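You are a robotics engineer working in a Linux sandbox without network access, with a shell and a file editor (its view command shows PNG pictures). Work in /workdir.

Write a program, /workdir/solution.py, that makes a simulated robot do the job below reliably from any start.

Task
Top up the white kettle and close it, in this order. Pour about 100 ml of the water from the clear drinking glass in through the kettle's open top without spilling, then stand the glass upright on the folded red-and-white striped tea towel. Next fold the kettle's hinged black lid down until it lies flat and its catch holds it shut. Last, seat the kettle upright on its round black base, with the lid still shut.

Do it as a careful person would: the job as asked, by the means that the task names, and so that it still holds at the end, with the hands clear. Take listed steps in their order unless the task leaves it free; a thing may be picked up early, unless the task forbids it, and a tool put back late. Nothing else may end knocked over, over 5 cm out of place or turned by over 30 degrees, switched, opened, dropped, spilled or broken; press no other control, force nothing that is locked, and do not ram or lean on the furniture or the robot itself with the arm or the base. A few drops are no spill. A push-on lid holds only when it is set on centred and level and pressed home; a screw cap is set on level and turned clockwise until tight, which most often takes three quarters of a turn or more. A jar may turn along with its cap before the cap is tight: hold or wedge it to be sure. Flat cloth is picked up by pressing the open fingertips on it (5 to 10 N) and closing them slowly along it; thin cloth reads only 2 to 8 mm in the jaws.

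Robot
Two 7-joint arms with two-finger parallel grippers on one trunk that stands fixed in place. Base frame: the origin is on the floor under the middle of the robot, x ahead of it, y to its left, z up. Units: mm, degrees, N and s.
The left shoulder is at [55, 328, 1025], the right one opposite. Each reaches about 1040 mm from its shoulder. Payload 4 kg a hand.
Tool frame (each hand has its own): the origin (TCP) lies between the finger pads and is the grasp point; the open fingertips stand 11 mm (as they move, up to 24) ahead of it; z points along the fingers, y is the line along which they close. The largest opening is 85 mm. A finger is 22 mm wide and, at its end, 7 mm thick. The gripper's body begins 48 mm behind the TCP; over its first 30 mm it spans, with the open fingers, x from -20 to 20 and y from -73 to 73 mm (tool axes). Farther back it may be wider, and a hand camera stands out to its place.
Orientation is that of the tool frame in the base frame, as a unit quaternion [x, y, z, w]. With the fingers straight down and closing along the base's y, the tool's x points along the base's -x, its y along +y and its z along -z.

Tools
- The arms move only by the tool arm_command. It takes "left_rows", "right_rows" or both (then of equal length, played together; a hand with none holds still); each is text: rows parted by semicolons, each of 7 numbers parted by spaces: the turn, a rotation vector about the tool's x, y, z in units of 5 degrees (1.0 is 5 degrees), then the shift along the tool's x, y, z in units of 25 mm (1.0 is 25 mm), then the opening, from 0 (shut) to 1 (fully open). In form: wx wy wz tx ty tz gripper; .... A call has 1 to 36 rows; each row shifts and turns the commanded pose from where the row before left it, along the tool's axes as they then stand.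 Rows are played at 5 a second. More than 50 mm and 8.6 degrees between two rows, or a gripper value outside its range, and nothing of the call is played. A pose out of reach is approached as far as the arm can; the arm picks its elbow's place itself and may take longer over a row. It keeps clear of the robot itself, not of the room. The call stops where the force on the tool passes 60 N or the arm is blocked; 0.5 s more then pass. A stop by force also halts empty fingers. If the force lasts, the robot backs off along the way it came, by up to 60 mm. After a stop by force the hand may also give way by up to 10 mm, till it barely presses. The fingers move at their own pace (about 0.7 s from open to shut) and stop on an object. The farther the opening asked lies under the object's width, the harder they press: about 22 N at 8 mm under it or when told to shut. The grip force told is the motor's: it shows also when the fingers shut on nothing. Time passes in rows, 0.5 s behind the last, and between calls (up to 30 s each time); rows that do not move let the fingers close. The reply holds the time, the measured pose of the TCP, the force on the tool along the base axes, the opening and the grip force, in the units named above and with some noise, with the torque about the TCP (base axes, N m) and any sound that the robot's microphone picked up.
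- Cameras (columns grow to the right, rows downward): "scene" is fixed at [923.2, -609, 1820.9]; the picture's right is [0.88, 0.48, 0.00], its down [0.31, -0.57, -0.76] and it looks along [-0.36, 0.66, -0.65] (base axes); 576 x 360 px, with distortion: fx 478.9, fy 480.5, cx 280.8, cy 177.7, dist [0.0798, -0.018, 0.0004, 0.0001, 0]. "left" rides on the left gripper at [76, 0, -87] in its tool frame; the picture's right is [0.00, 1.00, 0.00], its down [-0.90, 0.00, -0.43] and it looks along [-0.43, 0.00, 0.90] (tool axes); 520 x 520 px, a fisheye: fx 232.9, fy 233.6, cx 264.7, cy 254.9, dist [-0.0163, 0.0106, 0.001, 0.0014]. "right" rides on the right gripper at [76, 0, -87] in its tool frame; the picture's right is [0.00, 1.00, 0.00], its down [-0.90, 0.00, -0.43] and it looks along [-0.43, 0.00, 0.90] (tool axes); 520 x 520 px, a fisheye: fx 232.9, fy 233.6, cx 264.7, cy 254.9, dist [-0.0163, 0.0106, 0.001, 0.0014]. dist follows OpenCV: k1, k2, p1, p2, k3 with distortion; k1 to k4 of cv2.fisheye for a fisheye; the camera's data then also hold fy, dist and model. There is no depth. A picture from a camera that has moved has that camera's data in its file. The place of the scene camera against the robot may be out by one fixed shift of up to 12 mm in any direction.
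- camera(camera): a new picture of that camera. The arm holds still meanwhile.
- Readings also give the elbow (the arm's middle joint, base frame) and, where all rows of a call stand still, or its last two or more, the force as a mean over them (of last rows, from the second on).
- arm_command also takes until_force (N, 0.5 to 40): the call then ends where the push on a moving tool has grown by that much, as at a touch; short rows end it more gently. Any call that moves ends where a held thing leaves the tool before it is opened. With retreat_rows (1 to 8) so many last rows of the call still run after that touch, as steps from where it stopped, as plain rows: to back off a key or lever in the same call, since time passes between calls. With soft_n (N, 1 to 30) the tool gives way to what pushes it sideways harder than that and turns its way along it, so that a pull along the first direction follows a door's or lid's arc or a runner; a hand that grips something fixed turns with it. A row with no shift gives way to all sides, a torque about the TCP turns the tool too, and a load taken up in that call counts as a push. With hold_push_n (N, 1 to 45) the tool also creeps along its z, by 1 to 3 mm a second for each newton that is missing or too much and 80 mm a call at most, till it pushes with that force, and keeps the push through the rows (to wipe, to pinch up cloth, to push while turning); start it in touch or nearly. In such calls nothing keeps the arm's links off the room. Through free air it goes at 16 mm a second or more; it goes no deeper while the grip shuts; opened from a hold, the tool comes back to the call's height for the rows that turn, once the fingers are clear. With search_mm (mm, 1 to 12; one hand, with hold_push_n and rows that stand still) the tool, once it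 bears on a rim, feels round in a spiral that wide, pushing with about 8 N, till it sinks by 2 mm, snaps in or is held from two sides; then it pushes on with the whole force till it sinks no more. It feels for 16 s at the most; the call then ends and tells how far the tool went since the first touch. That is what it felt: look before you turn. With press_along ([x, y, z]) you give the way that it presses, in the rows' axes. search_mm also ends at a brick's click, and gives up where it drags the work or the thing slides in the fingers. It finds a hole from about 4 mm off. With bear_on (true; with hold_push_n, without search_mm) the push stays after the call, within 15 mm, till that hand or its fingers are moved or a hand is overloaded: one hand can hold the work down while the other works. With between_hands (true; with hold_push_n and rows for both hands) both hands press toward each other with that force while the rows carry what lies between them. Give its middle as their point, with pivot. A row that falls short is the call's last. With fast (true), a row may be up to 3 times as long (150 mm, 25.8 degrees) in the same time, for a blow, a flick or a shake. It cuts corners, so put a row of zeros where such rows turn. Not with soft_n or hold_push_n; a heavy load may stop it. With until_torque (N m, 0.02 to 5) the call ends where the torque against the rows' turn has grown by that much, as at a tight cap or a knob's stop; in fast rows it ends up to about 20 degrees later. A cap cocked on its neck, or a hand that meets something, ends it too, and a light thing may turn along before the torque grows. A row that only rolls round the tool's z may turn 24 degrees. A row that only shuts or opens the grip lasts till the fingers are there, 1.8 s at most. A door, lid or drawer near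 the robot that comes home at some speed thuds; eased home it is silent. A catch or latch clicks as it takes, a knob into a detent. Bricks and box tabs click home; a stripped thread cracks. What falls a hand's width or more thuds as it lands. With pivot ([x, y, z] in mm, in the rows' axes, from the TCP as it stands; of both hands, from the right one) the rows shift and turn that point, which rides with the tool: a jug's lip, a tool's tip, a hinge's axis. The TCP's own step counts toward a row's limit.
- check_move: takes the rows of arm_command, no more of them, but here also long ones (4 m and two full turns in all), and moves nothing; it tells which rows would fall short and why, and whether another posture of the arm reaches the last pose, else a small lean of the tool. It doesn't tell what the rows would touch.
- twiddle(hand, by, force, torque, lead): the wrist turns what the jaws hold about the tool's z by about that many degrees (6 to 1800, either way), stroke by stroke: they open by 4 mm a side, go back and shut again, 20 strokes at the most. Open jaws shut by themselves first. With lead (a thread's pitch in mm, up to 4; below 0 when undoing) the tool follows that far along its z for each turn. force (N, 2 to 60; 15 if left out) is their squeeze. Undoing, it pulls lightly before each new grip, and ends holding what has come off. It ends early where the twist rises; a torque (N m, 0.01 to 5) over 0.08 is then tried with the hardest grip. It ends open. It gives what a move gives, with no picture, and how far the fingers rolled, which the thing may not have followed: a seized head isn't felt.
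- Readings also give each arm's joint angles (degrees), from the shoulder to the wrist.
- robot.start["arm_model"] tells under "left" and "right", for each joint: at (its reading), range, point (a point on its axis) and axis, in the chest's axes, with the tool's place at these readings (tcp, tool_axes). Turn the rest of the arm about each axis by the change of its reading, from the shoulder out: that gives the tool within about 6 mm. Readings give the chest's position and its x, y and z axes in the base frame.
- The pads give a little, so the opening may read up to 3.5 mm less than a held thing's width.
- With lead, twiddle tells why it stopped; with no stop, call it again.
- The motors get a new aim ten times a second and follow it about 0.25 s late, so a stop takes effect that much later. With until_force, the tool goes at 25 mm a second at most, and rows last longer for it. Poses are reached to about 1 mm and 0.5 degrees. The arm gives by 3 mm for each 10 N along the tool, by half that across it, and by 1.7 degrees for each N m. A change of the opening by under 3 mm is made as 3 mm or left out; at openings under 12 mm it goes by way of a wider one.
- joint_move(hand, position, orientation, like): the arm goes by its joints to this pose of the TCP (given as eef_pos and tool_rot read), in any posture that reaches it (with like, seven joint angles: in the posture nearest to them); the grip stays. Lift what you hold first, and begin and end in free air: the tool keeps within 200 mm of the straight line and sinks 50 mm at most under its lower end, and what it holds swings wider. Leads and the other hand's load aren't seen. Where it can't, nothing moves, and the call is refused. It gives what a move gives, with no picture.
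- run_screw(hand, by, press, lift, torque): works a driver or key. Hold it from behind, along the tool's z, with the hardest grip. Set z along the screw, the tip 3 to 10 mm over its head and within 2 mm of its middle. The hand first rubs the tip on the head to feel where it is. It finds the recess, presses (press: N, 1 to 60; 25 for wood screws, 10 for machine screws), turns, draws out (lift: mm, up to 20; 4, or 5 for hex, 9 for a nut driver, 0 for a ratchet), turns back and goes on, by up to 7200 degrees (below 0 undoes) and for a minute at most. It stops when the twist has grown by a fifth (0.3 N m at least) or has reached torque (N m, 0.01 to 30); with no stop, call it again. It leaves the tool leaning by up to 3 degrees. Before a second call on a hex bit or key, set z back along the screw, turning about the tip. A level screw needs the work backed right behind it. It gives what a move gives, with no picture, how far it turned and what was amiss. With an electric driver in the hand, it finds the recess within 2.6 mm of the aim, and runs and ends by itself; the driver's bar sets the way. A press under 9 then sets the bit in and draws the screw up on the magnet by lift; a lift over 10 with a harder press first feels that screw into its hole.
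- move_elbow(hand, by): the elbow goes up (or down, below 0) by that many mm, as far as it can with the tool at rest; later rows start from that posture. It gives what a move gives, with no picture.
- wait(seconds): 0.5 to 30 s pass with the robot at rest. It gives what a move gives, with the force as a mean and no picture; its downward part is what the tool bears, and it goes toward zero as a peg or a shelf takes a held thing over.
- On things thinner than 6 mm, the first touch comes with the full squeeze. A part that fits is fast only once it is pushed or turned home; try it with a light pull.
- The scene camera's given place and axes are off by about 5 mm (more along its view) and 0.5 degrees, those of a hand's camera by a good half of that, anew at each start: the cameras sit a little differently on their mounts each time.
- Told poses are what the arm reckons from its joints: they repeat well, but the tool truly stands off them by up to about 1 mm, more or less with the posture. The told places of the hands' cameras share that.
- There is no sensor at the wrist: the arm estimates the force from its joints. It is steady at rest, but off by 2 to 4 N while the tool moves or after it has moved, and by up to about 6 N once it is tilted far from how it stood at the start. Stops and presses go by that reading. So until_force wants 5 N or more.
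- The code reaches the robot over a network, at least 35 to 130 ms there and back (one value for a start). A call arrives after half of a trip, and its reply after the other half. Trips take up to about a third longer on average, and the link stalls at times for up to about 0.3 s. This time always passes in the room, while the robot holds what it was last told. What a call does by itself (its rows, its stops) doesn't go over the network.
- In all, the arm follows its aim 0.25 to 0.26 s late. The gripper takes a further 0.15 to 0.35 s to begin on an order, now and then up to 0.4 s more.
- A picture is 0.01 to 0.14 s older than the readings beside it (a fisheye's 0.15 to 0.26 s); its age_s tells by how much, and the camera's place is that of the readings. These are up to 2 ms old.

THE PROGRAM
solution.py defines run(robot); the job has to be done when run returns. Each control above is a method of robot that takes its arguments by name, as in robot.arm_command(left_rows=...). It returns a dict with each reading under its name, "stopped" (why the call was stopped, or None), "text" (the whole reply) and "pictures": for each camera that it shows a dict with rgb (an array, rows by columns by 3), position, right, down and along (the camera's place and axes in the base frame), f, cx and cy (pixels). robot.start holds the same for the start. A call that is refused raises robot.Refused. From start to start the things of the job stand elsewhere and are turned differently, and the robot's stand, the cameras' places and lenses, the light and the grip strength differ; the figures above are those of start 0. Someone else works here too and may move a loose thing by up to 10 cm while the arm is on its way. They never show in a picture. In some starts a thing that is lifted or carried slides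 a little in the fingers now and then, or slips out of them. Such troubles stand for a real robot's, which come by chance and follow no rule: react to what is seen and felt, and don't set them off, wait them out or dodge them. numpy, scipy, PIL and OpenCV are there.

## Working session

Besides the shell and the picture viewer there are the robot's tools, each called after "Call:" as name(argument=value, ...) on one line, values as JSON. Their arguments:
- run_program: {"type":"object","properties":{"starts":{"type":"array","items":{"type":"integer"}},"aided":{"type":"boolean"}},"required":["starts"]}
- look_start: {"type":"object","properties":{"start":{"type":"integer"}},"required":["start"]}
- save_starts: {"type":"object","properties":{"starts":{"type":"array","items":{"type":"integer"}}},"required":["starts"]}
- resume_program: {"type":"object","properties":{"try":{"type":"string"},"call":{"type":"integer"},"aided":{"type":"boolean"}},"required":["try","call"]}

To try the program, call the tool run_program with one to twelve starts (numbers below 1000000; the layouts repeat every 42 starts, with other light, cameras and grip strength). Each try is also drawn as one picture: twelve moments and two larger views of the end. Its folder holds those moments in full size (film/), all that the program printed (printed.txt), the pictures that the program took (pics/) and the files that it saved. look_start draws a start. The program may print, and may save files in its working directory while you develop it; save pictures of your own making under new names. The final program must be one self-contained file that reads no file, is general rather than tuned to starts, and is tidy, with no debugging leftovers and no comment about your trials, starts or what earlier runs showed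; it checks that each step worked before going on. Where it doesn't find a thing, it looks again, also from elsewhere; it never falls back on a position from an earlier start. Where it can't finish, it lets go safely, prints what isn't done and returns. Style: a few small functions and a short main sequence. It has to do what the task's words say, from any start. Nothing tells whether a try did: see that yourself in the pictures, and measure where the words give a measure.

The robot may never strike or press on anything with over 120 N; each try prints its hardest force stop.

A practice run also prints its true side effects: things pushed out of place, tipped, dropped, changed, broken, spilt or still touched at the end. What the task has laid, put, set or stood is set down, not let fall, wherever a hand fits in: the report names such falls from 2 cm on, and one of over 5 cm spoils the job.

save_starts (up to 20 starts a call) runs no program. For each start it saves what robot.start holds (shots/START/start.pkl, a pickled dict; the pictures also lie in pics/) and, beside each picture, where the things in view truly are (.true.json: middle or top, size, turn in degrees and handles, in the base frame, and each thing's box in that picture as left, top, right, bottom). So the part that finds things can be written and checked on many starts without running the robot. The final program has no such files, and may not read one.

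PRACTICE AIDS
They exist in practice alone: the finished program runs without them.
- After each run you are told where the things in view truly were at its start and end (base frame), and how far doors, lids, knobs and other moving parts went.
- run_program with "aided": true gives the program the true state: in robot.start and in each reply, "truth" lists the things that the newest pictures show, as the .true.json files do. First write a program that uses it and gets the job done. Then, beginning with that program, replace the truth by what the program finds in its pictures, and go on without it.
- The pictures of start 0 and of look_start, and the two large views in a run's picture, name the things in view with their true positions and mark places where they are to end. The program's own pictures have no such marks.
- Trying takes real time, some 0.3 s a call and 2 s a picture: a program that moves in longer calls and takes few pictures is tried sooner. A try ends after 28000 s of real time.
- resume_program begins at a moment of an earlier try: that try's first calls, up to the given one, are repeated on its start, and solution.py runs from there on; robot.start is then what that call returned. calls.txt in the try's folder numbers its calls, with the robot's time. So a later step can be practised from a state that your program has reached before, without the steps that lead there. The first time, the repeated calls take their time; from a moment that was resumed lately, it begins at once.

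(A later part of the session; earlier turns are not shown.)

Call:
run_program(starts=[12612,12613,12614,12615,12616,12617,12618,12619,12620,12621,12622,12623])

```text
start 12612: the program ran to its end; ended at 299 s after 204 calls; force stops 0; side effects: none; picture: runs/069_start12612/film.png
truly, at the start (base frame, mm): drinking glass middle [574.0, 56.0, 956.0], turned 51.0 degrees; kettle middle [821.0, 60.0, 1008.0], turned 92.0 degrees; folded tea towel middle [557.0, 337.0, 918.0], turned -164.0 degrees; kettle lid middle [819.0, 82.0, 1166.0], turned to 81.8 degrees (shut 0.0, open 82.0); kettle base top [910.0, 306.0, 927.0], turned -82.0 degrees
truly, at the end (base frame, mm): drinking glass middle [555.0, 334.0, 973.0], turned 60.0 degrees; kettle middle [908.0, 322.0, 1027.0], turned 121.0 degrees; folded tea towel middle [557.0, 337.0, 918.0], turned -164.0 degrees; kettle lid middle [917.0, 296.0, 1128.0], turned to -0.0 degrees (shut 0.0, open 82.0); kettle base middle [924.0, 298.0, 921.0], turned -2.0 degrees; kettle base cord middle [1005.0, 255.0, 959.0]; top kitchen unit drawer middle [725.0, 199.0, 787.0], slid to 0.0 (shut 0.0, open 475.0); kettle base plug middle [1088.0, 140.0, 1080.0], turned -90.0 degrees; empty condensed milk tin middle [1030.0, 30.0, 951.0], turned -180.0 degrees; washing-up liquid cap middle [1008.0, -69.0, 1091.0], turned -90.0 degrees; bottle of washing-up liquid middle [1008.0, -69.0, 1002.0], turned -90.0 degrees; second kitchen unit drawer middle [725.0, 199.0, 642.0], slid to 0.0 (shut 0.0, open 475.0)
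truly, parts that move: kettle lid turns from 0 (shut) to 82 (open) degrees: 81.8 at the start, -0 to 81.8 on the way, -0 at the end; top kitchen unit drawer slides from 0 (shut) to 475 (open) mm: 0 at the start, 0 to 0 on the way, 0 at the end; kettle switch turns from 0 (shut) to 14 (open) degrees: 0 at the start, 0 to 0 on the way, 0 at the end; second kitchen unit drawer slides from 0 (shut) to 475 (open) mm: 0 at the start, 0 to 0 on the way, 0 at the end; tap spout turns from 0 (shut) to 60 (open) degrees: 0 at the start, 0 to 0 on the way, 0 at the end
About 103 ml were poured.
All done.

start 12613: the program ran to its end; ended at 481 s after 351 calls; force stops 0; side effects: none; picture: runs/069_start12613/film.png
truly, at the start (base frame, mm): drinking glass middle [656.0, -9.0, 956.0], turned 131.0 degrees; kettle middle [862.0, -67.0, 1008.0], turned -100.0 degrees; folded tea towel middle [606.0, 317.0, 918.0], turned 131.0 degrees; kettle lid middle [859.0, -88.0, 1166.0], turned to 81.8 degrees (shut 0.0, open 82.0); kettle base top [889.0, 242.0, 927.0], turned 120.0 degrees
truly, at the end (base frame, mm): drinking glass middle [603.0, 317.0, 973.0], turned 141.0 degrees; kettle middle [873.0, 267.0, 1024.0], turned 122.0 degrees; folded tea towel middle [606.0, 317.0, 918.0], turned 132.0 degrees; kettle lid middle [888.0, 243.0, 1125.0], turned to -0.0 degrees (shut 0.0, open 82.0); kettle base middle [889.0, 242.0, 921.0], turned -150.0 degrees; kettle base cord middle [998.0, 105.0, 958.0]; top kitchen unit drawer middle [725.0, 199.0, 787.0], slid to 0.0 (shut 0.0, open 475.0); kettle base plug middle [1088.0, 140.0, 1080.0], turned -90.0 degrees; empty condensed milk tin middle [1030.0, 30.0, 951.0], turned -180.0 degrees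; washing-up liquid cap middle [1008.0, -69.0, 1091.0], turned -90.0 degrees; bottle of washing-up liquid middle [1008.0, -69.0, 1002.0], turned -90.0 degrees; second kitchen unit drawer middle [725.0, 199.0, 642.0], slid to 0.0 (shut 0.0, open 475.0)
truly, parts that move: kettle lid turns from 0 (shut) to 82 (open) degrees: 81.8 at the start, -0 to 81.9 on the way, -0 at the end; kettle switch turns from 0 (shut) to 14 (open) degrees: 0 at the start, 0 to 0 on the way, 0 at the end; top kitchen unit drawer slides from 0 (shut) to 475 (open) mm: 0 at the start, 0 to 0 on the way, 0 at the end; second kitchen unit drawer slides from 0 (shut) to 475 (open) mm: 0 at the start, 0 to 0 on the way, 0 at the end; tap spout turns from 0 (shut) to 60 (open) degrees: 0 at the start, 0 to 0 on the way, 0 at the end; tap lever turns from 0 (shut) to 40 (open) degrees: -0 at the start, -0 to -0 on the way, -0 at the end
About 95 ml were poured.
All done.

start 12614: the program ran to its end; ended at 417 s after 304 calls; force stops 0; side effects: none; picture: runs/069_start12614/film.png
truly, at the start (base frame, mm): drinking glass middle [520.0, 121.0, 956.0], turned 122.0 degrees; kettle middle [780.0, 72.0, 1008.0], turned 121.0 degrees; folded tea towel middle [587.0, 340.0, 918.0], turned -117.0 degrees; kettle lid middle [768.0, 90.0, 1166.0], turned to 81.8 degrees (shut 0.0, open 82.0); kettle base top [953.0, 375.0, 927.0], turned -3.0 degrees
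truly, at the end (base frame, mm): drinking glass middle [586.0, 340.0, 973.0], turned 152.0 degrees; kettle middle [944.0, 391.0, 1027.0], turned 136.0 degrees; folded tea towel middle [587.0, 340.0, 918.0], turned -117.0 degrees; kettle lid middle [966.0, 376.0, 1128.0], turned to -0.0 degrees (shut 0.0, open 82.0); kettle base cord middle [984.0, 274.0, 957.0]; kettle base middle [960.0, 363.0, 921.0], turned 96.0 degrees; kettle base plug middle [1088.0, 190.0, 1080.0], turned -90.0 degrees; empty condensed milk tin middle [1030.0, 80.0, 951.0], turned -180.0 degrees; top kitchen unit drawer middle [725.0, 249.0, 787.0], slid to 0.0 (shut 0.0, open 475.0); washing-up liquid cap middle [1008.0, -19.0, 1091.0], turned -90.0 degrees; bottle of washing-up liquid middle [1008.0, -19.0, 1002.0], turned -90.0 degrees
truly, parts that move: kettle lid turns from 0 (shut) to 82 (open) degrees: 81.8 at the start, -0 to 81.8 on the way, -0 at the end; kettle switch turns from 0 (shut) to 14 (open) degrees: 0 at the start, 0 to 0 on the way, 0 at the end; top kitchen unit drawer slides from 0 (shut) to 475 (open) mm: 0 at the start, 0 to 0 on the way, 0 at the end; second kitchen unit drawer slides from 0 (shut) to 475 (open) mm: 0 at the start, 0 to 0 on the way, 0 at the end; tap spout turns from 0 (shut) to 60 (open) degrees: 0 at the start, 0 to 0 on the way, 0 at the end
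About 100 ml were poured.
All done.

start 12615: the program ran to its end; ended at 306 s after 206 calls; force stops 0; side effects: none; picture: runs/069_start12615/film.png
truly, at the start (base frame, mm): drinking glass middle [432.0, 472.0, 956.0], turned -49.0 degrees; kettle middle [620.0, 570.0, 1008.0], turned -45.0 degrees; folded tea towel middle [300.0, 601.0, 918.0], turned 142.0 degrees; kettle lid middle [636.0, 555.0, 1166.0], turned to 81.8 degrees (shut 0.0, open 82.0); kettle base top [392.0, 832.0, 927.0], turned 132.0 degrees; kettle switch middle [569.0, 484.0, 932.0], turned to 0.0 degrees (shut 0.0, open 14.0); top kitchen unit drawer middle [408.0, 618.0, 787.0], slid to 0.0 (shut 0.0, open 475.0)
truly, at the end (base frame, mm): drinking glass middle [300.0, 600.0, 973.0], turned -28.0 degrees; kettle middle [418.0, 814.0, 1024.0], turned -38.0 degrees; folded tea towel middle [300.0, 601.0, 918.0], turned 142.0 degrees; kettle lid middle [397.0, 832.0, 1125.0], turned to -0.0 degrees (shut 0.0, open 82.0); kettle switch middle [378.0, 724.0, 948.0], turned to 0.0 degrees (shut 0.0, open 14.0); kettle base middle [392.0, 832.0, 921.0], turned -138.0 degrees; kettle base cord middle [573.0, 772.0, 971.0]; top kitchen unit drawer middle [408.0, 618.0, 787.0], slid to 0.0 (shut 0.0, open 475.0); kettle base plug middle [705.0, 833.0, 1080.0], turned -45.0 degrees; empty condensed milk tin middle [742.0, 714.0, 951.0], turned -135.0 degrees; second kitchen unit drawer middle [408.0, 618.0, 642.0], slid to 0.0 (shut 0.0, open 475.0)
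truly, parts that move: kettle lid turns from 0 (shut) to 82 (open) degrees: 81.8 at the start, -0 to 81.8 on the way, -0 at the end; kettle switch turns from 0 (shut) to 14 (open) degrees: 0 at the start, 0 to 0 on the way, 0 at the end; top kitchen unit drawer slides from 0 (shut) to 475 (open) mm: 0 at the start, 0 to 0 on the way, 0 at the end; second kitchen unit drawer slides from 0 (shut) to 475 (open) mm: 0 at the start, 0 to 0 on the way, 0 at the end; tap spout turns from 0 (shut) to 60 (open) degrees: 0 at the start, 0 to 0 on the way, 0 at the end; tap lever turns from 0 (shut) to 40 (open) degrees: -0 at the start, -0 to -0 on the way, -0 at the end
About 99 ml were poured.
All done.

start 12616: the program ran to its end; ended at 314 s after 219 calls; force stops 0; side effects: none; picture: runs/069_start12616/film.png
truly, at the start (base frame, mm): drinking glass middle [595.0, 43.0, 956.0], turned -58.0 degrees; kettle middle [865.0, 145.0, 1008.0], turned -98.0 degrees; folded tea towel middle [611.0, 413.0, 918.0], turned 164.0 degrees; kettle lid middle [862.0, 123.0, 1166.0], turned to 81.8 degrees (shut 0.0, open 82.0); kettle base top [895.0, 386.0, 927.0], turned 81.0 degrees
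truly, at the end (base frame, mm): drinking glass middle [608.0, 415.0, 973.0], turned -38.0 degrees; kettle middle [893.0, 355.0, 1024.0], turned -97.0 degrees; folded tea towel middle [611.0, 413.0, 918.0], turned 164.0 degrees; kettle lid middle [897.0, 383.0, 1125.0], turned to -0.0 degrees (shut 0.0, open 82.0); kettle base top [895.0, 386.0, 927.0], turned 81.0 degrees; kettle switch middle [794.0, 343.0, 948.0], turned to 0.0 degrees (shut 0.0, open 14.0); kettle base middle [895.0, 386.0, 921.0], turned 171.0 degrees; kettle base cord middle [956.0, 227.0, 973.0]; top kitchen unit drawer middle [725.0, 249.0, 787.0], slid to 0.0 (shut 0.0, open 475.0); kettle base plug middle [1088.0, 190.0, 1080.0], turned -90.0 degrees; empty condensed milk tin middle [1030.0, 80.0, 951.0], turned -180.0 degrees; washing-up liquid cap middle [1008.0, -19.0, 1091.0], turned -90.0 degrees; bottle of washing-up liquid middle [1008.0, -19.0, 1002.0], turned -90.0 degrees; second kitchen unit drawer middle [725.0, 249.0, 642.0], slid to 0.0 (shut 0.0, open 475.0)
truly, parts that move: kettle lid turns from 0 (shut) to 82 (open) degrees: 81.8 at the start, -0 to 81.8 on the way, -0 at the end; kettle switch turns from 0 (shut) to 14 (open) degrees: 0 at the start, 0 to 0 on the way, 0 at the end; top kitchen unit drawer slides from 0 (shut) to 475 (open) mm: 0 at the start, 0 to 0 on the way, 0 at the end; second kitchen unit drawer slides from 0 (shut) to 475 (open) mm: 0 at the start, 0 to 0 on the way, 0 at the end; tap spout turns from 0 (shut) to 60 (open) degrees: 0 at the start, 0 to 0 on the way, 0 at the end
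About 99 ml were poured.
All done.

start 12617: the program ran to its end; ended at 335 s after 226 calls; force stops 0; side effects: none; picture: runs/069_start12617/film.png
truly, at the start (base frame, mm): drinking glass middle [445.0, -489.0, 956.0], turned -53.0 degrees; kettle middle [649.0, -579.0, 1008.0], turned 51.0 degrees; folded tea towel middle [640.0, -199.0, 918.0], turned -17.0 degrees; kettle lid middle [662.0, -562.0, 1166.0], turned to 81.8 degrees (shut 0.0, open 82.0); kettle base top [856.0, -394.0, 927.0], turned 33.0 degrees; door lever middle [8.0, 660.0, 1021.0], turned to -0.0 degrees (shut 0.0, open 40.0); top kitchen unit drawer middle [618.0, -408.0, 787.0], slid to 0.0 (shut 0.0, open 475.0)
truly, at the end (base frame, mm): drinking glass middle [636.0, -201.0, 973.0], turned -43.0 degrees; kettle middle [831.0, -378.0, 1024.0], turned 152.0 degrees; folded tea towel middle [640.0, -199.0, 918.0], turned -17.0 degrees; kettle lid middle [855.0, -391.0, 1125.0], turned to -0.0 degrees (shut 0.0, open 82.0); kettle base cord middle [781.0, -567.0, 966.0]; kettle base middle [856.0, -394.0, 921.0], turned 123.0 degrees; kettle base plug middle [833.0, -705.0, 1080.0], turned -135.0 degrees; kettle switch middle [855.0, -281.0, 948.0], turned to 0.0 degrees (shut 0.0, open 14.0); empty condensed milk tin middle [714.0, -742.0, 951.0], turned 135.0 degrees; washing-up liquid cap middle [629.0, -797.0, 1091.0], turned -135.0 degrees; bottle of washing-up liquid middle [629.0, -797.0, 1002.0], turned -135.0 degrees; door lever middle [8.0, 660.0, 1021.0], turned to -0.0 degrees (shut 0.0, open 40.0)
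truly, parts that move: kettle lid turns from 0 (shut) to 82 (open) degrees: 81.8 at the start, -0 to 81.8 on the way, -0 at the end; door lever turns from 0 (shut) to 40 (open) degrees: -0 at the start, -0 to -0 on the way, -0 at the end; top kitchen unit drawer slides from 0 (shut) to 475 (open) mm: 0 at the start, 0 to 0 on the way, 0 at the end; kettle switch turns from 0 (shut) to 14 (open) degrees: 0 at the start, 0 to 0 on the way, 0 at the end; tap spout turns from 0 (shut) to 60 (open) degrees: 0 at the start, 0 to 0 on the way, 0 at the end; second kitchen unit drawer slides from 0 (shut) to 475 (open) mm: 0 at the start, 0 to 0 on the way, 0 at the end
About 102 ml were poured.
All done.

start 12618: the program ran to its end; ended at 348 s after 225 calls; force stops 0; side effects: none; picture: runs/069_start12618/film.png
truly, at the start (base frame, mm): drinking glass middle [518.0, -46.0, 956.0], turned 11.0 degrees; kettle middle [768.0, -11.0, 1008.0], turned -140.0 degrees; folded tea towel middle [693.0, 315.0, 918.0], turned -62.0 degrees; kettle lid middle [752.0, -26.0, 1166.0], turned to 81.8 degrees (shut 0.0, open 82.0); kettle base top [928.0, 339.0, 927.0], turned -180.0 degrees
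truly, at the end (base frame, mm): drinking glass middle [692.0, 317.0, 973.0], turned -3.0 degrees; kettle middle [926.0, 308.0, 1024.0], turned -94.0 degrees; folded tea towel middle [693.0, 315.0, 918.0], turned -62.0 degrees; kettle lid middle [928.0, 336.0, 1125.0], turned to -0.0 degrees (shut 0.0, open 82.0); kettle switch middle [828.0, 290.0, 948.0], turned to 0.0 degrees (shut 0.0, open 14.0); kettle base middle [928.0, 339.0, 921.0], turned -90.0 degrees; kettle base cord middle [1052.0, 198.0, 942.0]; top kitchen unit drawer middle [725.0, 199.0, 787.0], slid to 0.0 (shut 0.0, open 475.0); kettle base plug middle [1088.0, 140.0, 1080.0], turned -90.0 degrees; empty condensed milk tin middle [1030.0, 30.0, 951.0], turned -180.0 degrees; washing-up liquid cap middle [1008.0, -69.0, 1091.0], turned -90.0 degrees; bottle of washing-up liquid middle [1008.0, -69.0, 1002.0], turned -90.0 degrees; second kitchen unit drawer middle [725.0, 199.0, 642.0], slid to 0.0 (shut 0.0, open 475.0)
truly, parts that move: kettle lid turns from 0 (shut) to 82 (open) degrees: 81.8 at the start, -0 to 81.8 on the way, -0 at the end; kettle switch turns from 0 (shut) to 14 (open) degrees: 0 at the start, 0 to 0 on the way, 0 at the end; top kitchen unit drawer slides from 0 (shut) to 475 (open) mm: 0 at the start, 0 to 0 on the way, 0 at the end; second kitchen unit drawer slides from 0 (shut) to 475 (open) mm: 0 at the start, 0 to 0 on the way, 0 at the end; tap spout turns from 0 (shut) to 60 (open) degrees: 0 at the start, 0 to 0 on the way, 0 at the end
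About 105 ml were poured.
All done.

start 12619: the program ran to its end; ended at 410 s after 282 calls; force stops 0; side effects: none; picture: runs/069_start12619/film.png
truly, at the start (base frame, mm): drinking glass middle [583.0, -50.0, 956.0], turned -73.0 degrees; kettle middle [862.0, 134.0, 1008.0], turned 179.0 degrees; folded tea towel middle [613.0, 432.0, 918.0], turned -84.0 degrees; kettle lid middle [840.0, 134.0, 1166.0], turned to 81.8 degrees (shut 0.0, open 82.0); kettle base top [866.0, 367.0, 927.0], turned 97.0 degrees
truly, at the end (base frame, mm): drinking glass middle [613.0, 430.0, 973.0], turned -13.0 degrees; kettle middle [863.0, 334.0, 1024.0], turned -101.0 degrees; folded tea towel middle [613.0, 432.0, 918.0], turned -84.0 degrees; kettle lid middle [869.0, 362.0, 1125.0], turned to -0.0 degrees (shut 0.0, open 82.0); kettle base top [866.0, 367.0, 927.0], turned 97.0 degrees; kettle switch middle [764.0, 330.0, 948.0], turned to 0.0 degrees (shut 0.0, open 14.0); kettle base middle [866.0, 367.0, 921.0], turned -173.0 degrees; kettle base cord middle [958.0, 207.0, 968.0]; top kitchen unit drawer middle [725.0, 249.0, 787.0], slid to 0.0 (shut 0.0, open 475.0); kettle base plug middle [1088.0, 190.0, 1080.0], turned -90.0 degrees; empty condensed milk tin middle [1030.0, 80.0, 951.0], turned 180.0 degrees; washing-up liquid cap middle [1008.0, -19.0, 1091.0], turned -90.0 degrees; bottle of washing-up liquid middle [1008.0, -19.0, 1002.0], turned -90.0 degrees; second kitchen unit drawer middle [725.0, 249.0, 642.0], slid to 0.0 (shut 0.0, open 475.0)
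truly, parts that move: kettle lid turns from 0 (shut) to 82 (open) degrees: 81.8 at the start, -0 to 81.9 on the way, -0 at the end; kettle switch turns from 0 (shut) to 14 (open) degrees: 0 at the start, 0 to 0 on the way, 0 at the end; top kitchen unit drawer slides from 0 (shut) to 475 (open) mm: 0 at the start, 0 to 0 on the way, 0 at the end; tap spout turns from 0 (shut) to 60 (open) degrees: 0 at the start, 0 to 0 on the way, 0 at the end; second kitchen unit drawer slides from 0 (shut) to 475 (open) mm: 0 at the start, 0 to 0 on the way, 0 at the end
About 99 ml were poured.
All done.

start 12620: the program ran to its end; ended at 305 s after 214 calls; force stops 0; side effects: none; picture: runs/069_start12620/film.png
truly, at the start (base frame, mm): drinking glass middle [519.0, 1.0, 956.0], turned -90.0 degrees; kettle middle [728.0, -64.0, 1008.0], turned -126.0 degrees; folded tea towel middle [604.0, 387.0, 918.0], turned 52.0 degrees; kettle lid middle [716.0, -82.0, 1166.0], turned to 81.8 degrees (shut 0.0, open 82.0); kettle base top [891.0, 343.0, 927.0], turned 148.0 degrees
truly, at the end (base frame, mm): drinking glass middle [601.0, 384.0, 973.0], turned -79.0 degrees; kettle middle [879.0, 318.0, 1024.0], turned -112.0 degrees; folded tea towel middle [604.0, 387.0, 918.0], turned 52.0 degrees; kettle lid middle [890.0, 343.0, 1125.0], turned to -0.0 degrees (shut 0.0, open 82.0); kettle base top [891.0, 343.0, 927.0], turned 148.0 degrees; kettle switch middle [780.0, 332.0, 948.0], turned to 0.0 degrees (shut 0.0, open 14.0); kettle base middle [891.0, 343.0, 921.0], turned -122.0 degrees; top kitchen unit drawer middle [725.0, 199.0, 787.0], slid to 0.0 (shut 0.0, open 475.0); kettle base cord middle [1018.0, 172.0, 943.0];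 kettle base plug middle [1088.0, 140.0, 1080.0], turned -90.0 degrees; empty condensed milk tin middle [1030.0, 30.0, 951.0], turned -180.0 degrees; second kitchen unit drawer middle [725.0, 199.0, 642.0], slid to 0.0 (shut 0.0, open 475.0); washing-up liquid cap middle [1008.0, -69.0, 1091.0], turned -90.0 degrees
truly, parts that move: kettle lid turns from 0 (shut) to 82 (open) degrees: 81.8 at the start, -0 to 81.8 on the way, -0 at the end; kettle switch turns from 0 (shut) to 14 (open) degrees: 0 at the start, 0 to 0 on the way, 0 at the end; top kitchen unit drawer slides from 0 (shut) to 475 (open) mm: 0 at the start, 0 to 0 on the way, 0 at the end; second kitchen unit drawer slides from 0 (shut) to 475 (open) mm: 0 at the start, 0 to 0 on the way, 0 at the end; tap spout turns from 0 (shut) to 60 (open) degrees: 0 at the start, 0 to 0 on the way, 0 at the end
About 101 ml were poured.
All done.

start 12621: the program ran to its end; ended at 496 s after 365 calls; force stops 0; side effects: none; picture: runs/069_start12621/film.png
truly, at the start (base frame, mm): drinking glass middle [684.0, -66.0, 956.0], turned -125.0 degrees; kettle middle [804.0, 105.0, 1008.0], turned 177.0 degrees; folded tea towel middle [694.0, 406.0, 918.0], turned -80.0 degrees; kettle lid middle [782.0, 106.0, 1166.0], turned to 81.8 degrees (shut 0.0, open 82.0); kettle base top [963.0, 348.0, 927.0], turned 179.0 degrees
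truly, at the end (base frame, mm): drinking glass middle [694.0, 406.0, 973.0], turned -104.0 degrees; kettle middle [955.0, 381.0, 1024.0], turned 106.0 degrees; folded tea towel middle [694.0, 406.0, 918.0], turned -80.0 degrees; kettle lid middle [962.0, 354.0, 1125.0], turned to -0.0 degrees (shut 0.0, open 82.0); kettle base middle [963.0, 348.0, 921.0], turned -91.0 degrees; kettle switch middle [1041.0, 431.0, 948.0], turned to 0.0 degrees (shut 0.0, open 14.0); top kitchen unit drawer middle [775.0, 249.0, 787.0], slid to 0.0 (shut 0.0, open 475.0); kettle base cord middle [1100.0, 218.0, 943.0]; kettle base plug middle [1138.0, 190.0, 1080.0], turned -90.0 degrees; empty condensed milk tin middle [1080.0, 80.0, 951.0], turned -180.0 degrees; washing-up liquid cap middle [1058.0, -19.0, 1091.0], turned -90.0 degrees; bottle of washing-up liquid middle [1058.0, -19.0, 1002.0], turned -90.0 degrees; second kitchen unit drawer middle [775.0, 249.0, 642.0], slid to 0.0 (shut 0.0, open 475.0)
truly, parts that move: kettle lid turns from 0 (shut) to 82 (open) degrees: 81.8 at the start, -0 to 82 on the way, -0 at the end; kettle switch turns from 0 (shut) to 14 (open) degrees: 0 at the start, 0 to 0 on the way, 0 at the end; top kitchen unit drawer slides from 0 (shut) to 475 (open) mm: 0 at the start, 0 to 0 on the way, 0 at the end; second kitchen unit drawer slides from 0 (shut) to 475 (open) mm: 0 at the start, 0 to 0 on the way, 0 at the end
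About 100 ml were poured.
All done.

start 12622: the program ran to its end; ended at 360 s after 240 calls; force stops 0; side effects: none; picture: runs/069_start12622/film.png
truly, at the start (base frame, mm): drinking glass middle [535.0, 380.0, 956.0], turned -1.0 degrees; kettle middle [577.0, 609.0, 1008.0], turned 105.0 degrees; folded tea towel middle [339.0, 456.0, 918.0], turned 28.0 degrees; kettle lid middle [571.0, 630.0, 1166.0], turned to 81.8 degrees (shut 0.0, open 82.0); kettle base top [480.0, 868.0, 927.0], turned 34.0 degrees; top kitchen unit drawer middle [408.0, 618.0, 787.0], slid to 0.0 (shut 0.0, open 475.0)
truly, at the end (base frame, mm): drinking glass middle [338.0, 459.0, 973.0], turned 1.0 degrees; kettle middle [470.0, 879.0, 1027.0], turned 170.0 degrees; folded tea towel middle [339.0, 456.0, 918.0], turned 29.0 degrees; kettle lid middle [496.0, 879.0, 1128.0], turned to -0.0 degrees (shut 0.0, open 82.0); kettle base cord middle [568.0, 825.0, 957.0]; kettle base middle [498.0, 865.0, 921.0], turned 133.0 degrees; kettle base plug middle [705.0, 833.0, 1080.0], turned -45.0 degrees; empty condensed milk tin middle [742.0, 714.0, 951.0], turned -135.0 degrees; top kitchen unit drawer middle [408.0, 618.0, 787.0], slid to 0.0 (shut 0.0, open 475.0); washing-up liquid cap middle [797.0, 629.0, 1091.0], turned -45.0 degrees; bottle of washing-up liquid middle [797.0, 629.0, 1002.0], turned -45.0 degrees
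truly, parts that move: kettle lid turns from 0 (shut) to 82 (open) degrees: 81.8 at the start, -0 to 81.8 on the way, -0 at the end; top kitchen unit drawer slides from 0 (shut) to 475 (open) mm: 0 at the start, 0 to 0 on the way, 0 at the end; kettle switch turns from 0 (shut) to 14 (open) degrees: 0 at the start, 0 to 0 on the way, 0 at the end; tap spout turns from 0 (shut) to 60 (open) degrees: 0 at the start, 0 to 0 on the way, 0 at the end; second kitchen unit drawer slides from 0 (shut) to 475 (open) mm: 0 at the start, 0 to 0 on the way, 0 at the end
About 98 ml were poured.
All done.

start 12623: the program ran to its end; ended at 324 s after 232 calls; force stops 0; side effects: none; picture: runs/069_start12623/film.png
truly, at the start (base frame, mm): drinking glass middle [521.0, 12.0, 956.0], turned 36.0 degrees; kettle middle [738.0, 5.0, 1008.0], turned -177.0 degrees; folded tea towel middle [702.0, 329.0, 918.0], turned 0.0 degrees; kettle lid middle [716.0, 3.0, 1166.0], turned to 81.8 degrees (shut 0.0, open 82.0); kettle base top [913.0, 256.0, 927.0], turned -89.0 degrees
truly, at the end (base frame, mm): drinking glass middle [703.0, 330.0, 973.0], turned 93.0 degrees; kettle middle [904.0, 226.0, 1024.0], turned -113.0 degrees; folded tea towel middle [702.0, 329.0, 918.0], turned 0.0 degrees; kettle lid middle [916.0, 252.0, 1125.0], turned to -0.0 degrees (shut 0.0, open 82.0); kettle switch middle [806.0, 242.0, 948.0], turned to 0.0 degrees (shut 0.0, open 14.0); kettle base middle [913.0, 256.0, 921.0], turned 1.0 degrees; kettle base cord middle [1016.0, 245.0, 953.0]; top kitchen unit drawer middle [725.0, 199.0, 787.0], slid to 0.0 (shut 0.0, open 475.0); kettle base plug middle [1088.0, 140.0, 1080.0], turned -90.0 degrees;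 empty condensed milk tin middle [1030.0, 30.0, 951.0], turned -180.0 degrees; washing-up liquid cap middle [1008.0, -69.0, 1091.0], turned -90.0 degrees; bottle of washing-up liquid middle [1008.0, -69.0, 1002.0], turned -90.0 degrees; second kitchen unit drawer middle [725.0, 199.0, 642.0], slid to 0.0 (shut 0.0, open 475.0)
truly, parts that move: kettle lid turns from 0 (shut) to 82 (open) degrees: 81.8 at the start, -0 to 81.9 on the way, -0 at the end; kettle switch turns from 0 (shut) to 14 (open) degrees: 0 at the start, 0 to 0 on the way, 0 at the end; top kitchen unit drawer slides from 0 (shut) to 475 (open) mm: 0 at the start, 0 to 0 on the way, 0 at the end; second kitchen unit drawer slides from 0 (shut) to 475 (open) mm: 0 at the start, 0 to 0 on the way, 0 at the end; tap spout turns from 0 (shut) to 60 (open) degrees: 0 at the start, 0 to 0 on the way, 0 at the end
About 96 ml were poured.
All done.
```

```bash
cd /workdir/dev; cat > fin.py <<'E'
import sys,glob,cv2,numpy as np
runs=sorted(sum([glob.glob('/workdir/runs/%s_*'%a) for a in sys.argv[1:]],[]))
T=[]
for r in runs:
    p=[f for f in sorted(glob.glob(r+'/pics/*.png')) if 'scene' not in f][-1]
    im=cv2.imread(p)[10:350,90:430]; im=cv2.resize(im,(300,300),interpolation=cv2.INTER_AREA)
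    cv2.putText(im,r[-5:],(4,16),0,0.55,(0,255,255),2); T.append(im)
while len(T)%4: T.append(np.zeros_like(T[0]))
cv2.imwrite('v.png',np.vstack([np.hstack(T[i:i+4]) for i in range(0,len(T),4)]))
E
python fin.py 069
```

```text
(no output)
```

View /workdir/dev/v.png

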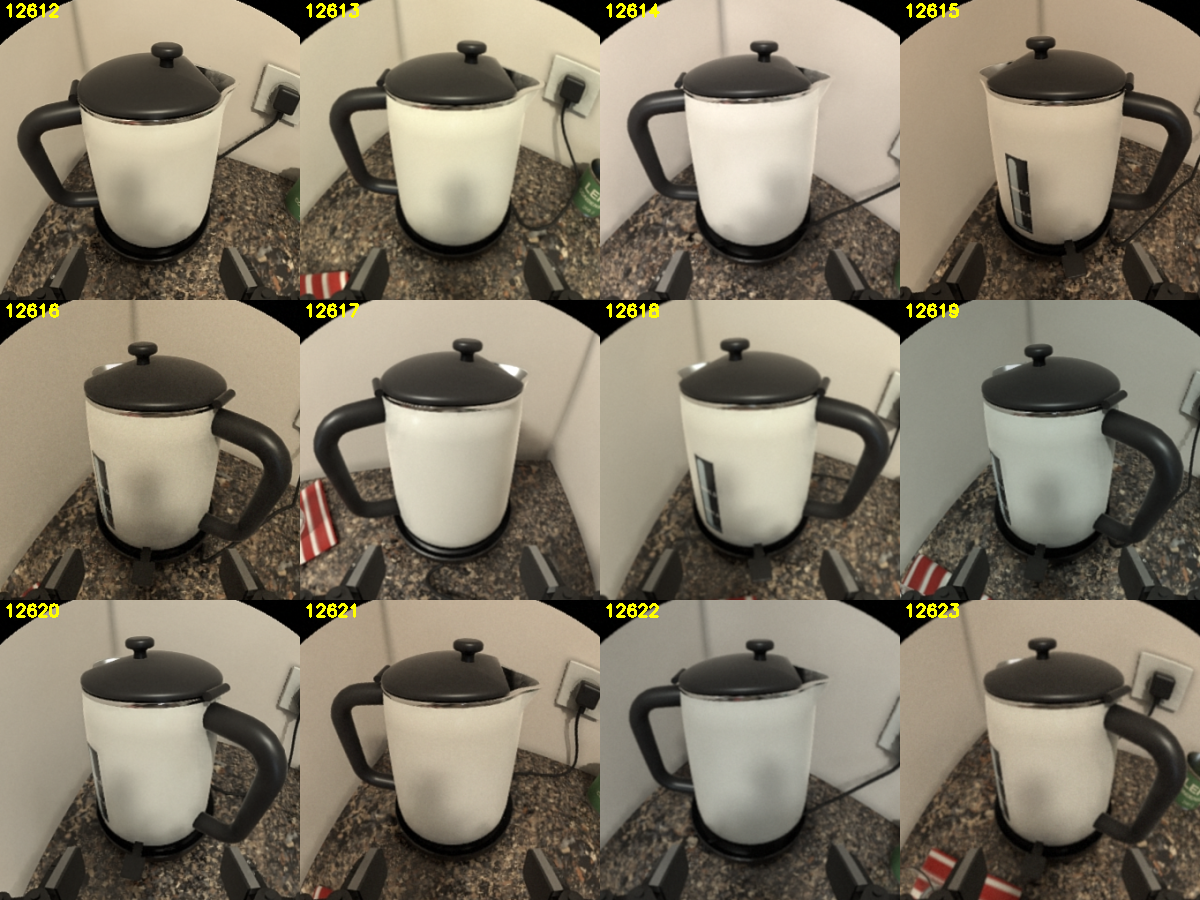

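Call:
run_program(starts=[12624,12625,12626,12627,12628,12629,12630,12631,12632])

```text
start 12624: the program ran to its end; ended at 449 s after 312 calls; force stops 0; side effects: none; picture: runs/070_start12624/film.png
truly, at the start (base frame, mm): drinking glass middle [661.0, 49.0, 956.0], turned 30.0 degrees; kettle middle [893.0, 59.0, 1008.0], turned -102.0 degrees; folded tea towel middle [654.0, 354.0, 918.0], turned 117.0 degrees; kettle lid middle [889.0, 38.0, 1166.0], turned to 81.8 degrees (shut 0.0, open 82.0); kettle base top [943.0, 360.0, 927.0], turned 62.0 degrees
truly, at the end (base frame, mm): drinking glass middle [654.0, 356.0, 973.0], turned 50.0 degrees; kettle middle [943.0, 327.0, 1024.0], turned -95.0 degrees; folded tea towel middle [654.0, 354.0, 918.0], turned 117.0 degrees; kettle lid middle [946.0, 354.0, 1125.0], turned to -0.0 degrees (shut 0.0, open 82.0); kettle switch middle [845.0, 312.0, 948.0], turned to 0.0 degrees (shut 0.0, open 14.0); kettle base middle [943.0, 360.0, 921.0], turned 152.0 degrees; kettle base cord middle [999.0, 209.0, 978.0]; top kitchen unit drawer middle [775.0, 199.0, 787.0], slid to 0.0 (shut 0.0, open 475.0); kettle base plug middle [1138.0, 140.0, 1080.0], turned -90.0 degrees; empty condensed milk tin middle [1080.0, 30.0, 951.0], turned -180.0 degrees
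truly, parts that move: kettle lid turns from 0 (shut) to 82 (open) degrees: 81.8 at the start, -0 to 82 on the way, -0 at the end; kettle switch turns from 0 (shut) to 14 (open) degrees: 0 at the start, 0 to 0 on the way, 0 at the end; top kitchen unit drawer slides from 0 (shut) to 475 (open) mm: 0 at the start, 0 to 0 on the way, 0 at the end; second kitchen unit drawer slides from 0 (shut) to 475 (open) mm: 0 at the start, 0 to 0 on the way, 0 at the end
About 99 ml were poured.
All done.

start 12625: the program ran to its end; ended at 283 s after 206 calls; force stops 0; side effects: none; picture: runs/070_start12625/film.png
truly, at the start (base frame, mm): drinking glass middle [550.0, -88.0, 956.0], turned 119.0 degrees; kettle middle [791.0, -33.0, 1008.0], turned 74.0 degrees; folded tea towel middle [618.0, 363.0, 918.0], turned -79.0 degrees; kettle lid middle [796.0, -12.0, 1166.0], turned to 81.8 degrees (shut 0.0, open 82.0); kettle base top [953.0, 325.0, 927.0], turned -95.0 degrees
truly, at the end (base frame, mm): drinking glass middle [617.0, 363.0, 973.0], turned 128.0 degrees; kettle middle [938.0, 347.0, 1027.0], turned 123.0 degrees; folded tea towel middle [618.0, 363.0, 918.0], turned -79.0 degrees; kettle lid middle [947.0, 323.0, 1128.0], turned to -0.0 degrees (shut 0.0, open 82.0); kettle base middle [964.0, 317.0, 921.0], turned -12.0 degrees; kettle base cord middle [1032.0, 259.0, 957.0]; kettle base plug middle [1088.0, 140.0, 1080.0], turned -90.0 degrees; top kitchen unit drawer middle [725.0, 199.0, 787.0], slid to 0.0 (shut 0.0, open 475.0); empty condensed milk tin middle [1030.0, 30.0, 951.0], turned -180.0 degrees; washing-up liquid cap middle [1008.0, -69.0, 1091.0], turned -90.0 degrees; bottle of washing-up liquid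 middle [1008.0, -69.0, 1002.0], turned -90.0 degrees
truly, parts that move: kettle lid turns from 0 (shut) to 82 (open) degrees: 81.8 at the start, -0 to 81.8 on the way, -0 at the end; kettle switch turns from 0 (shut) to 14 (open) degrees: 0 at the start, 0 to 0 on the way, 0 at the end; top kitchen unit drawer slides from 0 (shut) to 475 (open) mm: 0 at the start, 0 to 0 on the way, 0 at the end; tap spout turns from 0 (shut) to 60 (open) degrees: 0 at the start, 0 to 0 on the way, 0 at the end; second kitchen unit drawer slides from 0 (shut) to 475 (open) mm: 0 at the start, 0 to 0 on the way, 0 at the end
About 101 ml were poured.
All done.

start 12626: the program ran to its end; ended at 404 s after 276 calls; force stops 0; side effects: none; picture: runs/070_start12626/film.png
truly, at the start (base frame, mm): drinking glass middle [455.0, -486.0, 956.0], turned -147.0 degrees; kettle middle [635.0, -585.0, 1008.0], turned -148.0 degrees; folded tea towel middle [544.0, -330.0, 918.0], turned -48.0 degrees; kettle lid middle [617.0, -597.0, 1166.0], turned to 81.8 degrees (shut 0.0, open 82.0); kettle base top [868.0, -479.0, 927.0], turned 178.0 degrees; kettle switch middle [564.0, -515.0, 932.0], turned to 0.0 degrees (shut 0.0, open 14.0); door lever middle [8.0, 660.0, 1021.0], turned to -0.0 degrees (shut 0.0, open 40.0); top kitchen unit drawer middle [618.0, -408.0, 787.0], slid to 0.0 (shut 0.0, open 475.0)
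truly, at the end (base frame, mm): drinking glass middle [545.0, -330.0, 973.0], turned 121.0 degrees; kettle middle [831.0, -493.0, 1024.0], turned -164.0 degrees; folded tea towel middle [544.0, -330.0, 918.0], turned -48.0 degrees; kettle lid middle [858.0, -485.0, 1125.0], turned to -0.0 degrees (shut 0.0, open 82.0); kettle switch middle [781.0, -407.0, 948.0], turned to 0.0 degrees (shut 0.0, open 14.0); kettle base middle [864.0, -483.0, 921.0], turned -96.0 degrees; kettle base cord middle [871.0, -616.0, 950.0]; top kitchen unit drawer middle [618.0, -408.0, 787.0], slid to 0.0 (shut 0.0, open 475.0); kettle base plug middle [833.0, -705.0, 1080.0], turned -135.0 degrees; door lever middle [8.0, 660.0, 1021.0], turned to -0.0 degrees (shut 0.0, open 40.0); empty condensed milk tin middle [714.0, -742.0, 951.0], turned 135.0 degrees; washing-up liquid cap middle [629.0, -797.0, 1091.0], turned -135.0 degrees
truly, parts that move: kettle lid turns from 0 (shut) to 82 (open) degrees: 81.8 at the start, -0 to 81.8 on the way, -0 at the end; kettle switch turns from 0 (shut) to 14 (open) degrees: 0 at the start, 0 to 0 on the way, 0 at the end; door lever turns from 0 (shut) to 40 (open) degrees: -0 at the start, -0 to -0 on the way, -0 at the end; top kitchen unit drawer slides from 0 (shut) to 475 (open) mm: 0 at the start, 0 to 0 on the way, 0 at the end; second kitchen unit drawer slides from 0 (shut) to 475 (open) mm: 0 at the start, 0 to 0 on the way, 0 at the end; tap spout turns from 0 (shut) to 60 (open) degrees: 0 at the start, 0 to 0 on the way, 0 at the end
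About 104 ml were poured.
All done.

start 12627: the program ran to its end; ended at 383 s after 288 calls; force stops 0; side effects: none; picture: runs/070_start12627/film.png
truly, at the start (base frame, mm): drinking glass middle [913.0, -94.0, 956.0], turned 20.0 degrees; kettle middle [844.0, 81.0, 1008.0], turned -177.0 degrees; folded tea towel middle [570.0, 314.0, 918.0], turned -165.0 degrees; kettle lid middle [822.0, 80.0, 1166.0], turned to 81.8 degrees (shut 0.0, open 82.0)
truly, at the end (base frame, mm): drinking glass middle [569.0, 314.0, 973.0], turned 52.0 degrees; kettle middle [933.0, 353.0, 1024.0], turned 128.0 degrees; folded tea towel middle [570.0, 314.0, 918.0], turned -165.0 degrees; kettle lid middle [950.0, 331.0, 1125.0], turned to -0.0 degrees (shut 0.0, open 82.0); kettle base middle [953.0, 324.0, 921.0], turned -17.0 degrees; kettle base cord middle [1048.0, 277.0, 962.0]; kettle base plug middle [1088.0, 140.0, 1080.0], turned -90.0 degrees; top kitchen unit drawer middle [725.0, 199.0, 787.0], slid to 0.0 (shut 0.0, open 475.0); empty condensed milk tin middle [1030.0, 30.0, 951.0], turned -180.0 degrees; washing-up liquid cap middle [1008.0, -69.0, 1091.0], turned -90.0 degrees; bottle of washing-up liquid middle [1008.0, -69.0, 1002.0], turned -90.0 degrees; second kitchen unit drawer middle [725.0, 199.0, 642.0], slid to 0.0 (shut 0.0, open 475.0)
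truly, parts that move: kettle lid turns from 0 (shut) to 82 (open) degrees: 81.8 at the start, -0 to 81.9 on the way, -0 at the end; kettle switch turns from 0 (shut) to 14 (open) degrees: 0 at the start, 0 to 0 on the way, 0 at the end; top kitchen unit drawer slides from 0 (shut) to 475 (open) mm: 0 at the start, 0 to 0 on the way, 0 at the end; second kitchen unit drawer slides from 0 (shut) to 475 (open) mm: 0 at the start, 0 to 0 on the way, 0 at the end; tap spout turns from 0 (shut) to 60 (open) degrees: 0 at the start, 0 to 0 on the way, 0 at the end; tap lever turns from 0 (shut) to 40 (open) degrees: -0 at the start, -0 to -0 on the way, -0 at the end
About 109 ml were poured.
All done.

start 12628: the program ran to its end; ended at 439 s after 295 calls; force stops 0; side effects: none; picture: runs/070_start12628/film.png
truly, at the start (base frame, mm): drinking glass middle [603.0, -60.0, 956.0], turned -107.0 degrees; kettle middle [868.0, 70.0, 1008.0], turned -92.0 degrees; folded tea towel middle [613.0, 208.0, 918.0], turned -32.0 degrees; kettle lid middle [868.0, 48.0, 1166.0], turned to 81.8 degrees (shut 0.0, open 82.0); kettle base top [867.0, 369.0, 927.0], turned 171.0 degrees
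truly, at the end (base frame, mm): drinking glass middle [614.0, 208.0, 973.0], turned -104.0 degrees; kettle middle [864.0, 341.0, 1024.0], turned -91.0 degrees; folded tea towel middle [613.0, 208.0, 918.0], turned -32.0 degrees; kettle lid middle [865.0, 369.0, 1125.0], turned to -0.0 degrees (shut 0.0, open 82.0); kettle base top [865.0, 371.0, 927.0], turned 173.0 degrees; kettle switch middle [767.0, 319.0, 948.0], turned to 0.0 degrees (shut 0.0, open 14.0); kettle base middle [865.0, 371.0, 921.0], turned -97.0 degrees; top kitchen unit drawer middle [725.0, 199.0, 787.0], slid to 0.0 (shut 0.0, open 475.0); kettle base cord middle [1019.0, 219.0, 947.0]; kettle base plug middle [1088.0, 140.0, 1080.0], turned -90.0 degrees; empty condensed milk tin middle [1030.0, 30.0, 951.0], turned -180.0 degrees; second kitchen unit drawer middle [725.0, 199.0, 642.0], slid to 0.0 (shut 0.0, open 475.0)
truly, parts that move: kettle lid turns from 0 (shut) to 82 (open) degrees: 81.8 at the start, -0 to 82 on the way, -0 at the end; kettle switch turns from 0 (shut) to 14 (open) degrees: 0 at the start, 0 to 0 on the way, 0 at the end; top kitchen unit drawer slides from 0 (shut) to 475 (open) mm: 0 at the start, 0 to 0 on the way, 0 at the end; tap spout turns from 0 (shut) to 60 (open) degrees: 0 at the start, 0 to 0 on the way, 0 at the end; second kitchen unit drawer slides from 0 (shut) to 475 (open) mm: 0 at the start, 0 to 0 on the way, 0 at the end
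About 97 ml were poured.
Trouble: the kettle has slipped from the hand.
All done.

start 12629: the program ran to its end; ended at 500 s after 348 calls; force stops 0; side effects: none; picture: runs/070_start12629/film.png
truly, at the start (base frame, mm): drinking glass middle [777.0, -70.0, 956.0], turned -91.0 degrees; kettle middle [893.0, 109.0, 1008.0], turned -102.0 degrees; folded tea towel middle [662.0, 445.0, 918.0], turned 31.0 degrees; kettle lid middle [889.0, 88.0, 1166.0], turned to 81.8 degrees (shut 0.0, open 82.0); kettle base top [921.0, 383.0, 927.0], turned 86.0 degrees
truly, at the end (base frame, mm): drinking glass middle [662.0, 445.0, 973.0], turned -71.0 degrees; kettle middle [906.0, 409.0, 1024.0], turned 121.0 degrees; folded tea towel middle [662.0, 445.0, 918.0], turned 31.0 degrees; kettle lid middle [920.0, 385.0, 1125.0], turned to -0.0 degrees (shut 0.0, open 82.0); kettle base top [927.0, 385.0, 927.0], turned 88.0 degrees; kettle base middle [927.0, 385.0, 921.0], turned 178.0 degrees; kettle base cord middle [1003.0, 222.0, 975.0]; top kitchen unit drawer middle [775.0, 249.0, 787.0], slid to 0.0 (shut 0.0, open 475.0); kettle base plug middle [1138.0, 190.0, 1080.0], turned -90.0 degrees; empty condensed milk tin middle [1080.0, 80.0, 951.0], turned -180.0 degrees; washing-up liquid cap middle [1058.0, -19.0, 1091.0], turned -90.0 degrees; bottle of washing-up liquid middle [1058.0, -19.0, 1002.0], turned -90.0 degrees; second kitchen unit drawer middle [775.0, 249.0, 642.0], slid to 0.0 (shut 0.0, open 475.0)
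truly, parts that move: kettle lid turns from 0 (shut) to 82 (open) degrees: 81.8 at the start, -0 to 81.9 on the way, -0 at the end; kettle switch turns from 0 (shut) to 14 (open) degrees: 0 at the start, 0 to 14 on the way, 0 at the end; top kitchen unit drawer slides from 0 (shut) to 475 (open) mm: 0 at the start, 0 to 0 on the way, 0 at the end; second kitchen unit drawer slides from 0 (shut) to 475 (open) mm: 0 at the start, 0 to 0 on the way, 0 at the end; tap spout turns from 0 (shut) to 60 (open) degrees: 0 at the start, 0 to 0 on the way, 0 at the end
About 99 ml were poured.
All done.

start 12630: the program ran to its end; ended at 380 s after 256 calls; force stops 0; side effects: none; picture: runs/070_start12630/film.png
truly, at the start (base frame, mm): drinking glass middle [594.0, -36.0, 956.0], turned -6.0 degrees; kettle middle [819.0, 106.0, 1008.0], turned -169.0 degrees; folded tea towel middle [599.0, 393.0, 918.0], turned 21.0 degrees; kettle lid middle [798.0, 101.0, 1166.0], turned to 81.8 degrees (shut 0.0, open 82.0); kettle base top [845.0, 345.0, 927.0], turned 92.0 degrees
truly, at the end (base frame, mm): drinking glass middle [596.0, 394.0, 973.0], turned 84.0 degrees; kettle middle [836.0, 317.0, 1024.0], turned -105.0 degrees; folded tea towel middle [599.0, 393.0, 918.0], turned 21.0 degrees; kettle lid middle [843.0, 344.0, 1125.0], turned to -0.0 degrees (shut 0.0, open 82.0); kettle base top [845.0, 345.0, 927.0], turned 92.0 degrees; kettle switch middle [736.0, 319.0, 948.0], turned to 0.0 degrees (shut 0.0, open 14.0); kettle base middle [845.0, 345.0, 921.0], turned -178.0 degrees; kettle base cord middle [947.0, 182.0, 972.0]; top kitchen unit drawer middle [725.0, 199.0, 787.0], slid to 0.0 (shut 0.0, open 475.0); kettle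 base plug middle [1088.0, 140.0, 1080.0], turned -90.0 degrees; empty condensed milk tin middle [1030.0, 30.0, 951.0], turned -180.0 degrees; second kitchen unit drawer middle [725.0, 199.0, 642.0], slid to 0.0 (shut 0.0, open 475.0)
truly, parts that move: kettle lid turns from 0 (shut) to 82 (open) degrees: 81.8 at the start, -0 to 82 on the way, -0 at the end; kettle switch turns from 0 (shut) to 14 (open) degrees: 0 at the start, 0 to 0 on the way, 0 at the end; top kitchen unit drawer slides from 0 (shut) to 475 (open) mm: 0 at the start, 0 to 0 on the way, 0 at the end; tap spout turns from 0 (shut) to 60 (open) degrees: 0 at the start, 0 to 0 on the way, 0 at the end; second kitchen unit drawer slides from 0 (shut) to 475 (open) mm: 0 at the start, 0 to 0 on the way, 0 at the end
About 100 ml were poured.
All done.

start 12631: the program ran to its end; ended at 463 s after 336 calls; force stops 0; side effects: none; picture: runs/070_start12631/film.png
truly, at the start (base frame, mm): drinking glass middle [687.0, 63.0, 956.0], turned 147.0 degrees; kettle middle [879.0, 109.0, 1008.0], turned 92.0 degrees; folded tea towel middle [612.0, 436.0, 918.0], turned 98.0 degrees; kettle lid middle [877.0, 131.0, 1166.0], turned to 81.8 degrees (shut 0.0, open 82.0); kettle base top [921.0, 426.0, 927.0], turned 176.0 degrees
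truly, at the end (base frame, mm): drinking glass middle [612.0, 436.0, 973.0], turned -180.0 degrees; kettle middle [920.0, 391.0, 1024.0], turned -91.0 degrees; folded tea towel middle [612.0, 436.0, 918.0], turned 98.0 degrees; kettle lid middle [921.0, 419.0, 1125.0], turned to -0.0 degrees (shut 0.0, open 82.0); kettle base top [921.0, 426.0, 927.0], turned 176.0 degrees; kettle switch middle [823.0, 368.0, 948.0], turned to 0.0 degrees (shut 0.0, open 14.0); kettle base middle [921.0, 426.0, 921.0], turned -94.0 degrees; kettle base cord middle [1047.0, 271.0, 944.0]; top kitchen unit drawer middle [725.0, 249.0, 787.0], slid to 0.0 (shut 0.0, open 475.0); kettle base plug middle [1088.0, 190.0, 1080.0], turned -90.0 degrees; empty condensed milk tin middle [1030.0, 80.0, 951.0], turned -180.0 degrees; washing-up liquid cap middle [1008.0, -19.0, 1091.0], turned -90.0 degrees; bottle of washing-up liquid middle [1008.0, -19.0, 1002.0], turned -90.0 degrees
truly, parts that move: kettle lid turns from 0 (shut) to 82 (open) degrees: 81.8 at the start, -0 to 82 on the way, -0 at the end; kettle switch turns from 0 (shut) to 14 (open) degrees: 0 at the start, 0 to 0 on the way, 0 at the end; top kitchen unit drawer slides from 0 (shut) to 475 (open) mm: 0 at the start, 0 to 0 on the way, 0 at the end; tap spout turns from 0 (shut) to 60 (open) degrees: 0 at the start, 0 to 0 on the way, 0 at the end; second kitchen unit drawer slides from 0 (shut) to 475 (open) mm: 0 at the start, 0 to 0 on the way, 0 at the end
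About 97 ml were poured.
All done.

start 12632: the program ran to its end; ended at 326 s after 223 calls; force stops 0; side effects: none; picture: runs/070_start12632/film.png
truly, at the start (base frame, mm): drinking glass middle [633.0, 96.0, 956.0], turned 98.0 degrees; kettle middle [871.0, 106.0, 1008.0], turned -96.0 degrees; folded tea towel middle [627.0, 275.0, 918.0], turned 128.0 degrees; kettle lid middle [869.0, 84.0, 1166.0], turned to 81.8 degrees (shut 0.0, open 82.0); kettle base top [906.0, 335.0, 927.0], turned 13.0 degrees
truly, at the end (base frame, mm): drinking glass middle [623.0, 275.0, 973.0], turned 73.0 degrees; kettle middle [913.0, 305.0, 1029.0], turned -112.0 degrees; folded tea towel middle [627.0, 275.0, 918.0], turned 128.0 degrees; kettle lid middle [926.0, 336.0, 1128.0], turned to -0.0 degrees (shut 0.0, open 82.0); kettle switch middle [813.0, 316.0, 955.0], turned to 0.0 degrees (shut 0.0, open 14.0); kettle base cord middle [960.0, 260.0, 960.0]; kettle base middle [923.0, 332.0, 921.0], turned 100.0 degrees; top kitchen unit drawer middle [725.0, 249.0, 787.0], slid to 0.0 (shut 0.0, open 475.0); kettle base plug middle [1088.0, 190.0, 1080.0], turned -90.0 degrees; empty condensed milk tin middle [1030.0, 80.0, 951.0], turned -180.0 degrees; washing-up liquid cap middle [1008.0, -19.0, 1091.0], turned -90.0 degrees; bottle of washing-up liquid middle [1008.0, -19.0, 1002.0], turned -90.0 degrees; second kitchen unit drawer middle [725.0, 249.0, 642.0], slid to 0.0 (shut 0.0, open 475.0)
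truly, parts that move: kettle lid turns from 0 (shut) to 82 (open) degrees: 81.8 at the start, -0 to 81.8 on the way, -0 at the end; kettle switch turns from 0 (shut) to 14 (open) degrees: 0 at the start, 0 to 0 on the way, 0 at the end; top kitchen unit drawer slides from 0 (shut) to 475 (open) mm: 0 at the start, 0 to 0 on the way, 0 at the end; tap spout turns from 0 (shut) to 60 (open) degrees: 0 at the start, 0 to 0 on the way, 0 at the end; second kitchen unit drawer slides from 0 (shut) to 475 (open) mm: 0 at the start, 0 to 0 on the way, 0 at the end
About 100 ml were poured.
All done.
```

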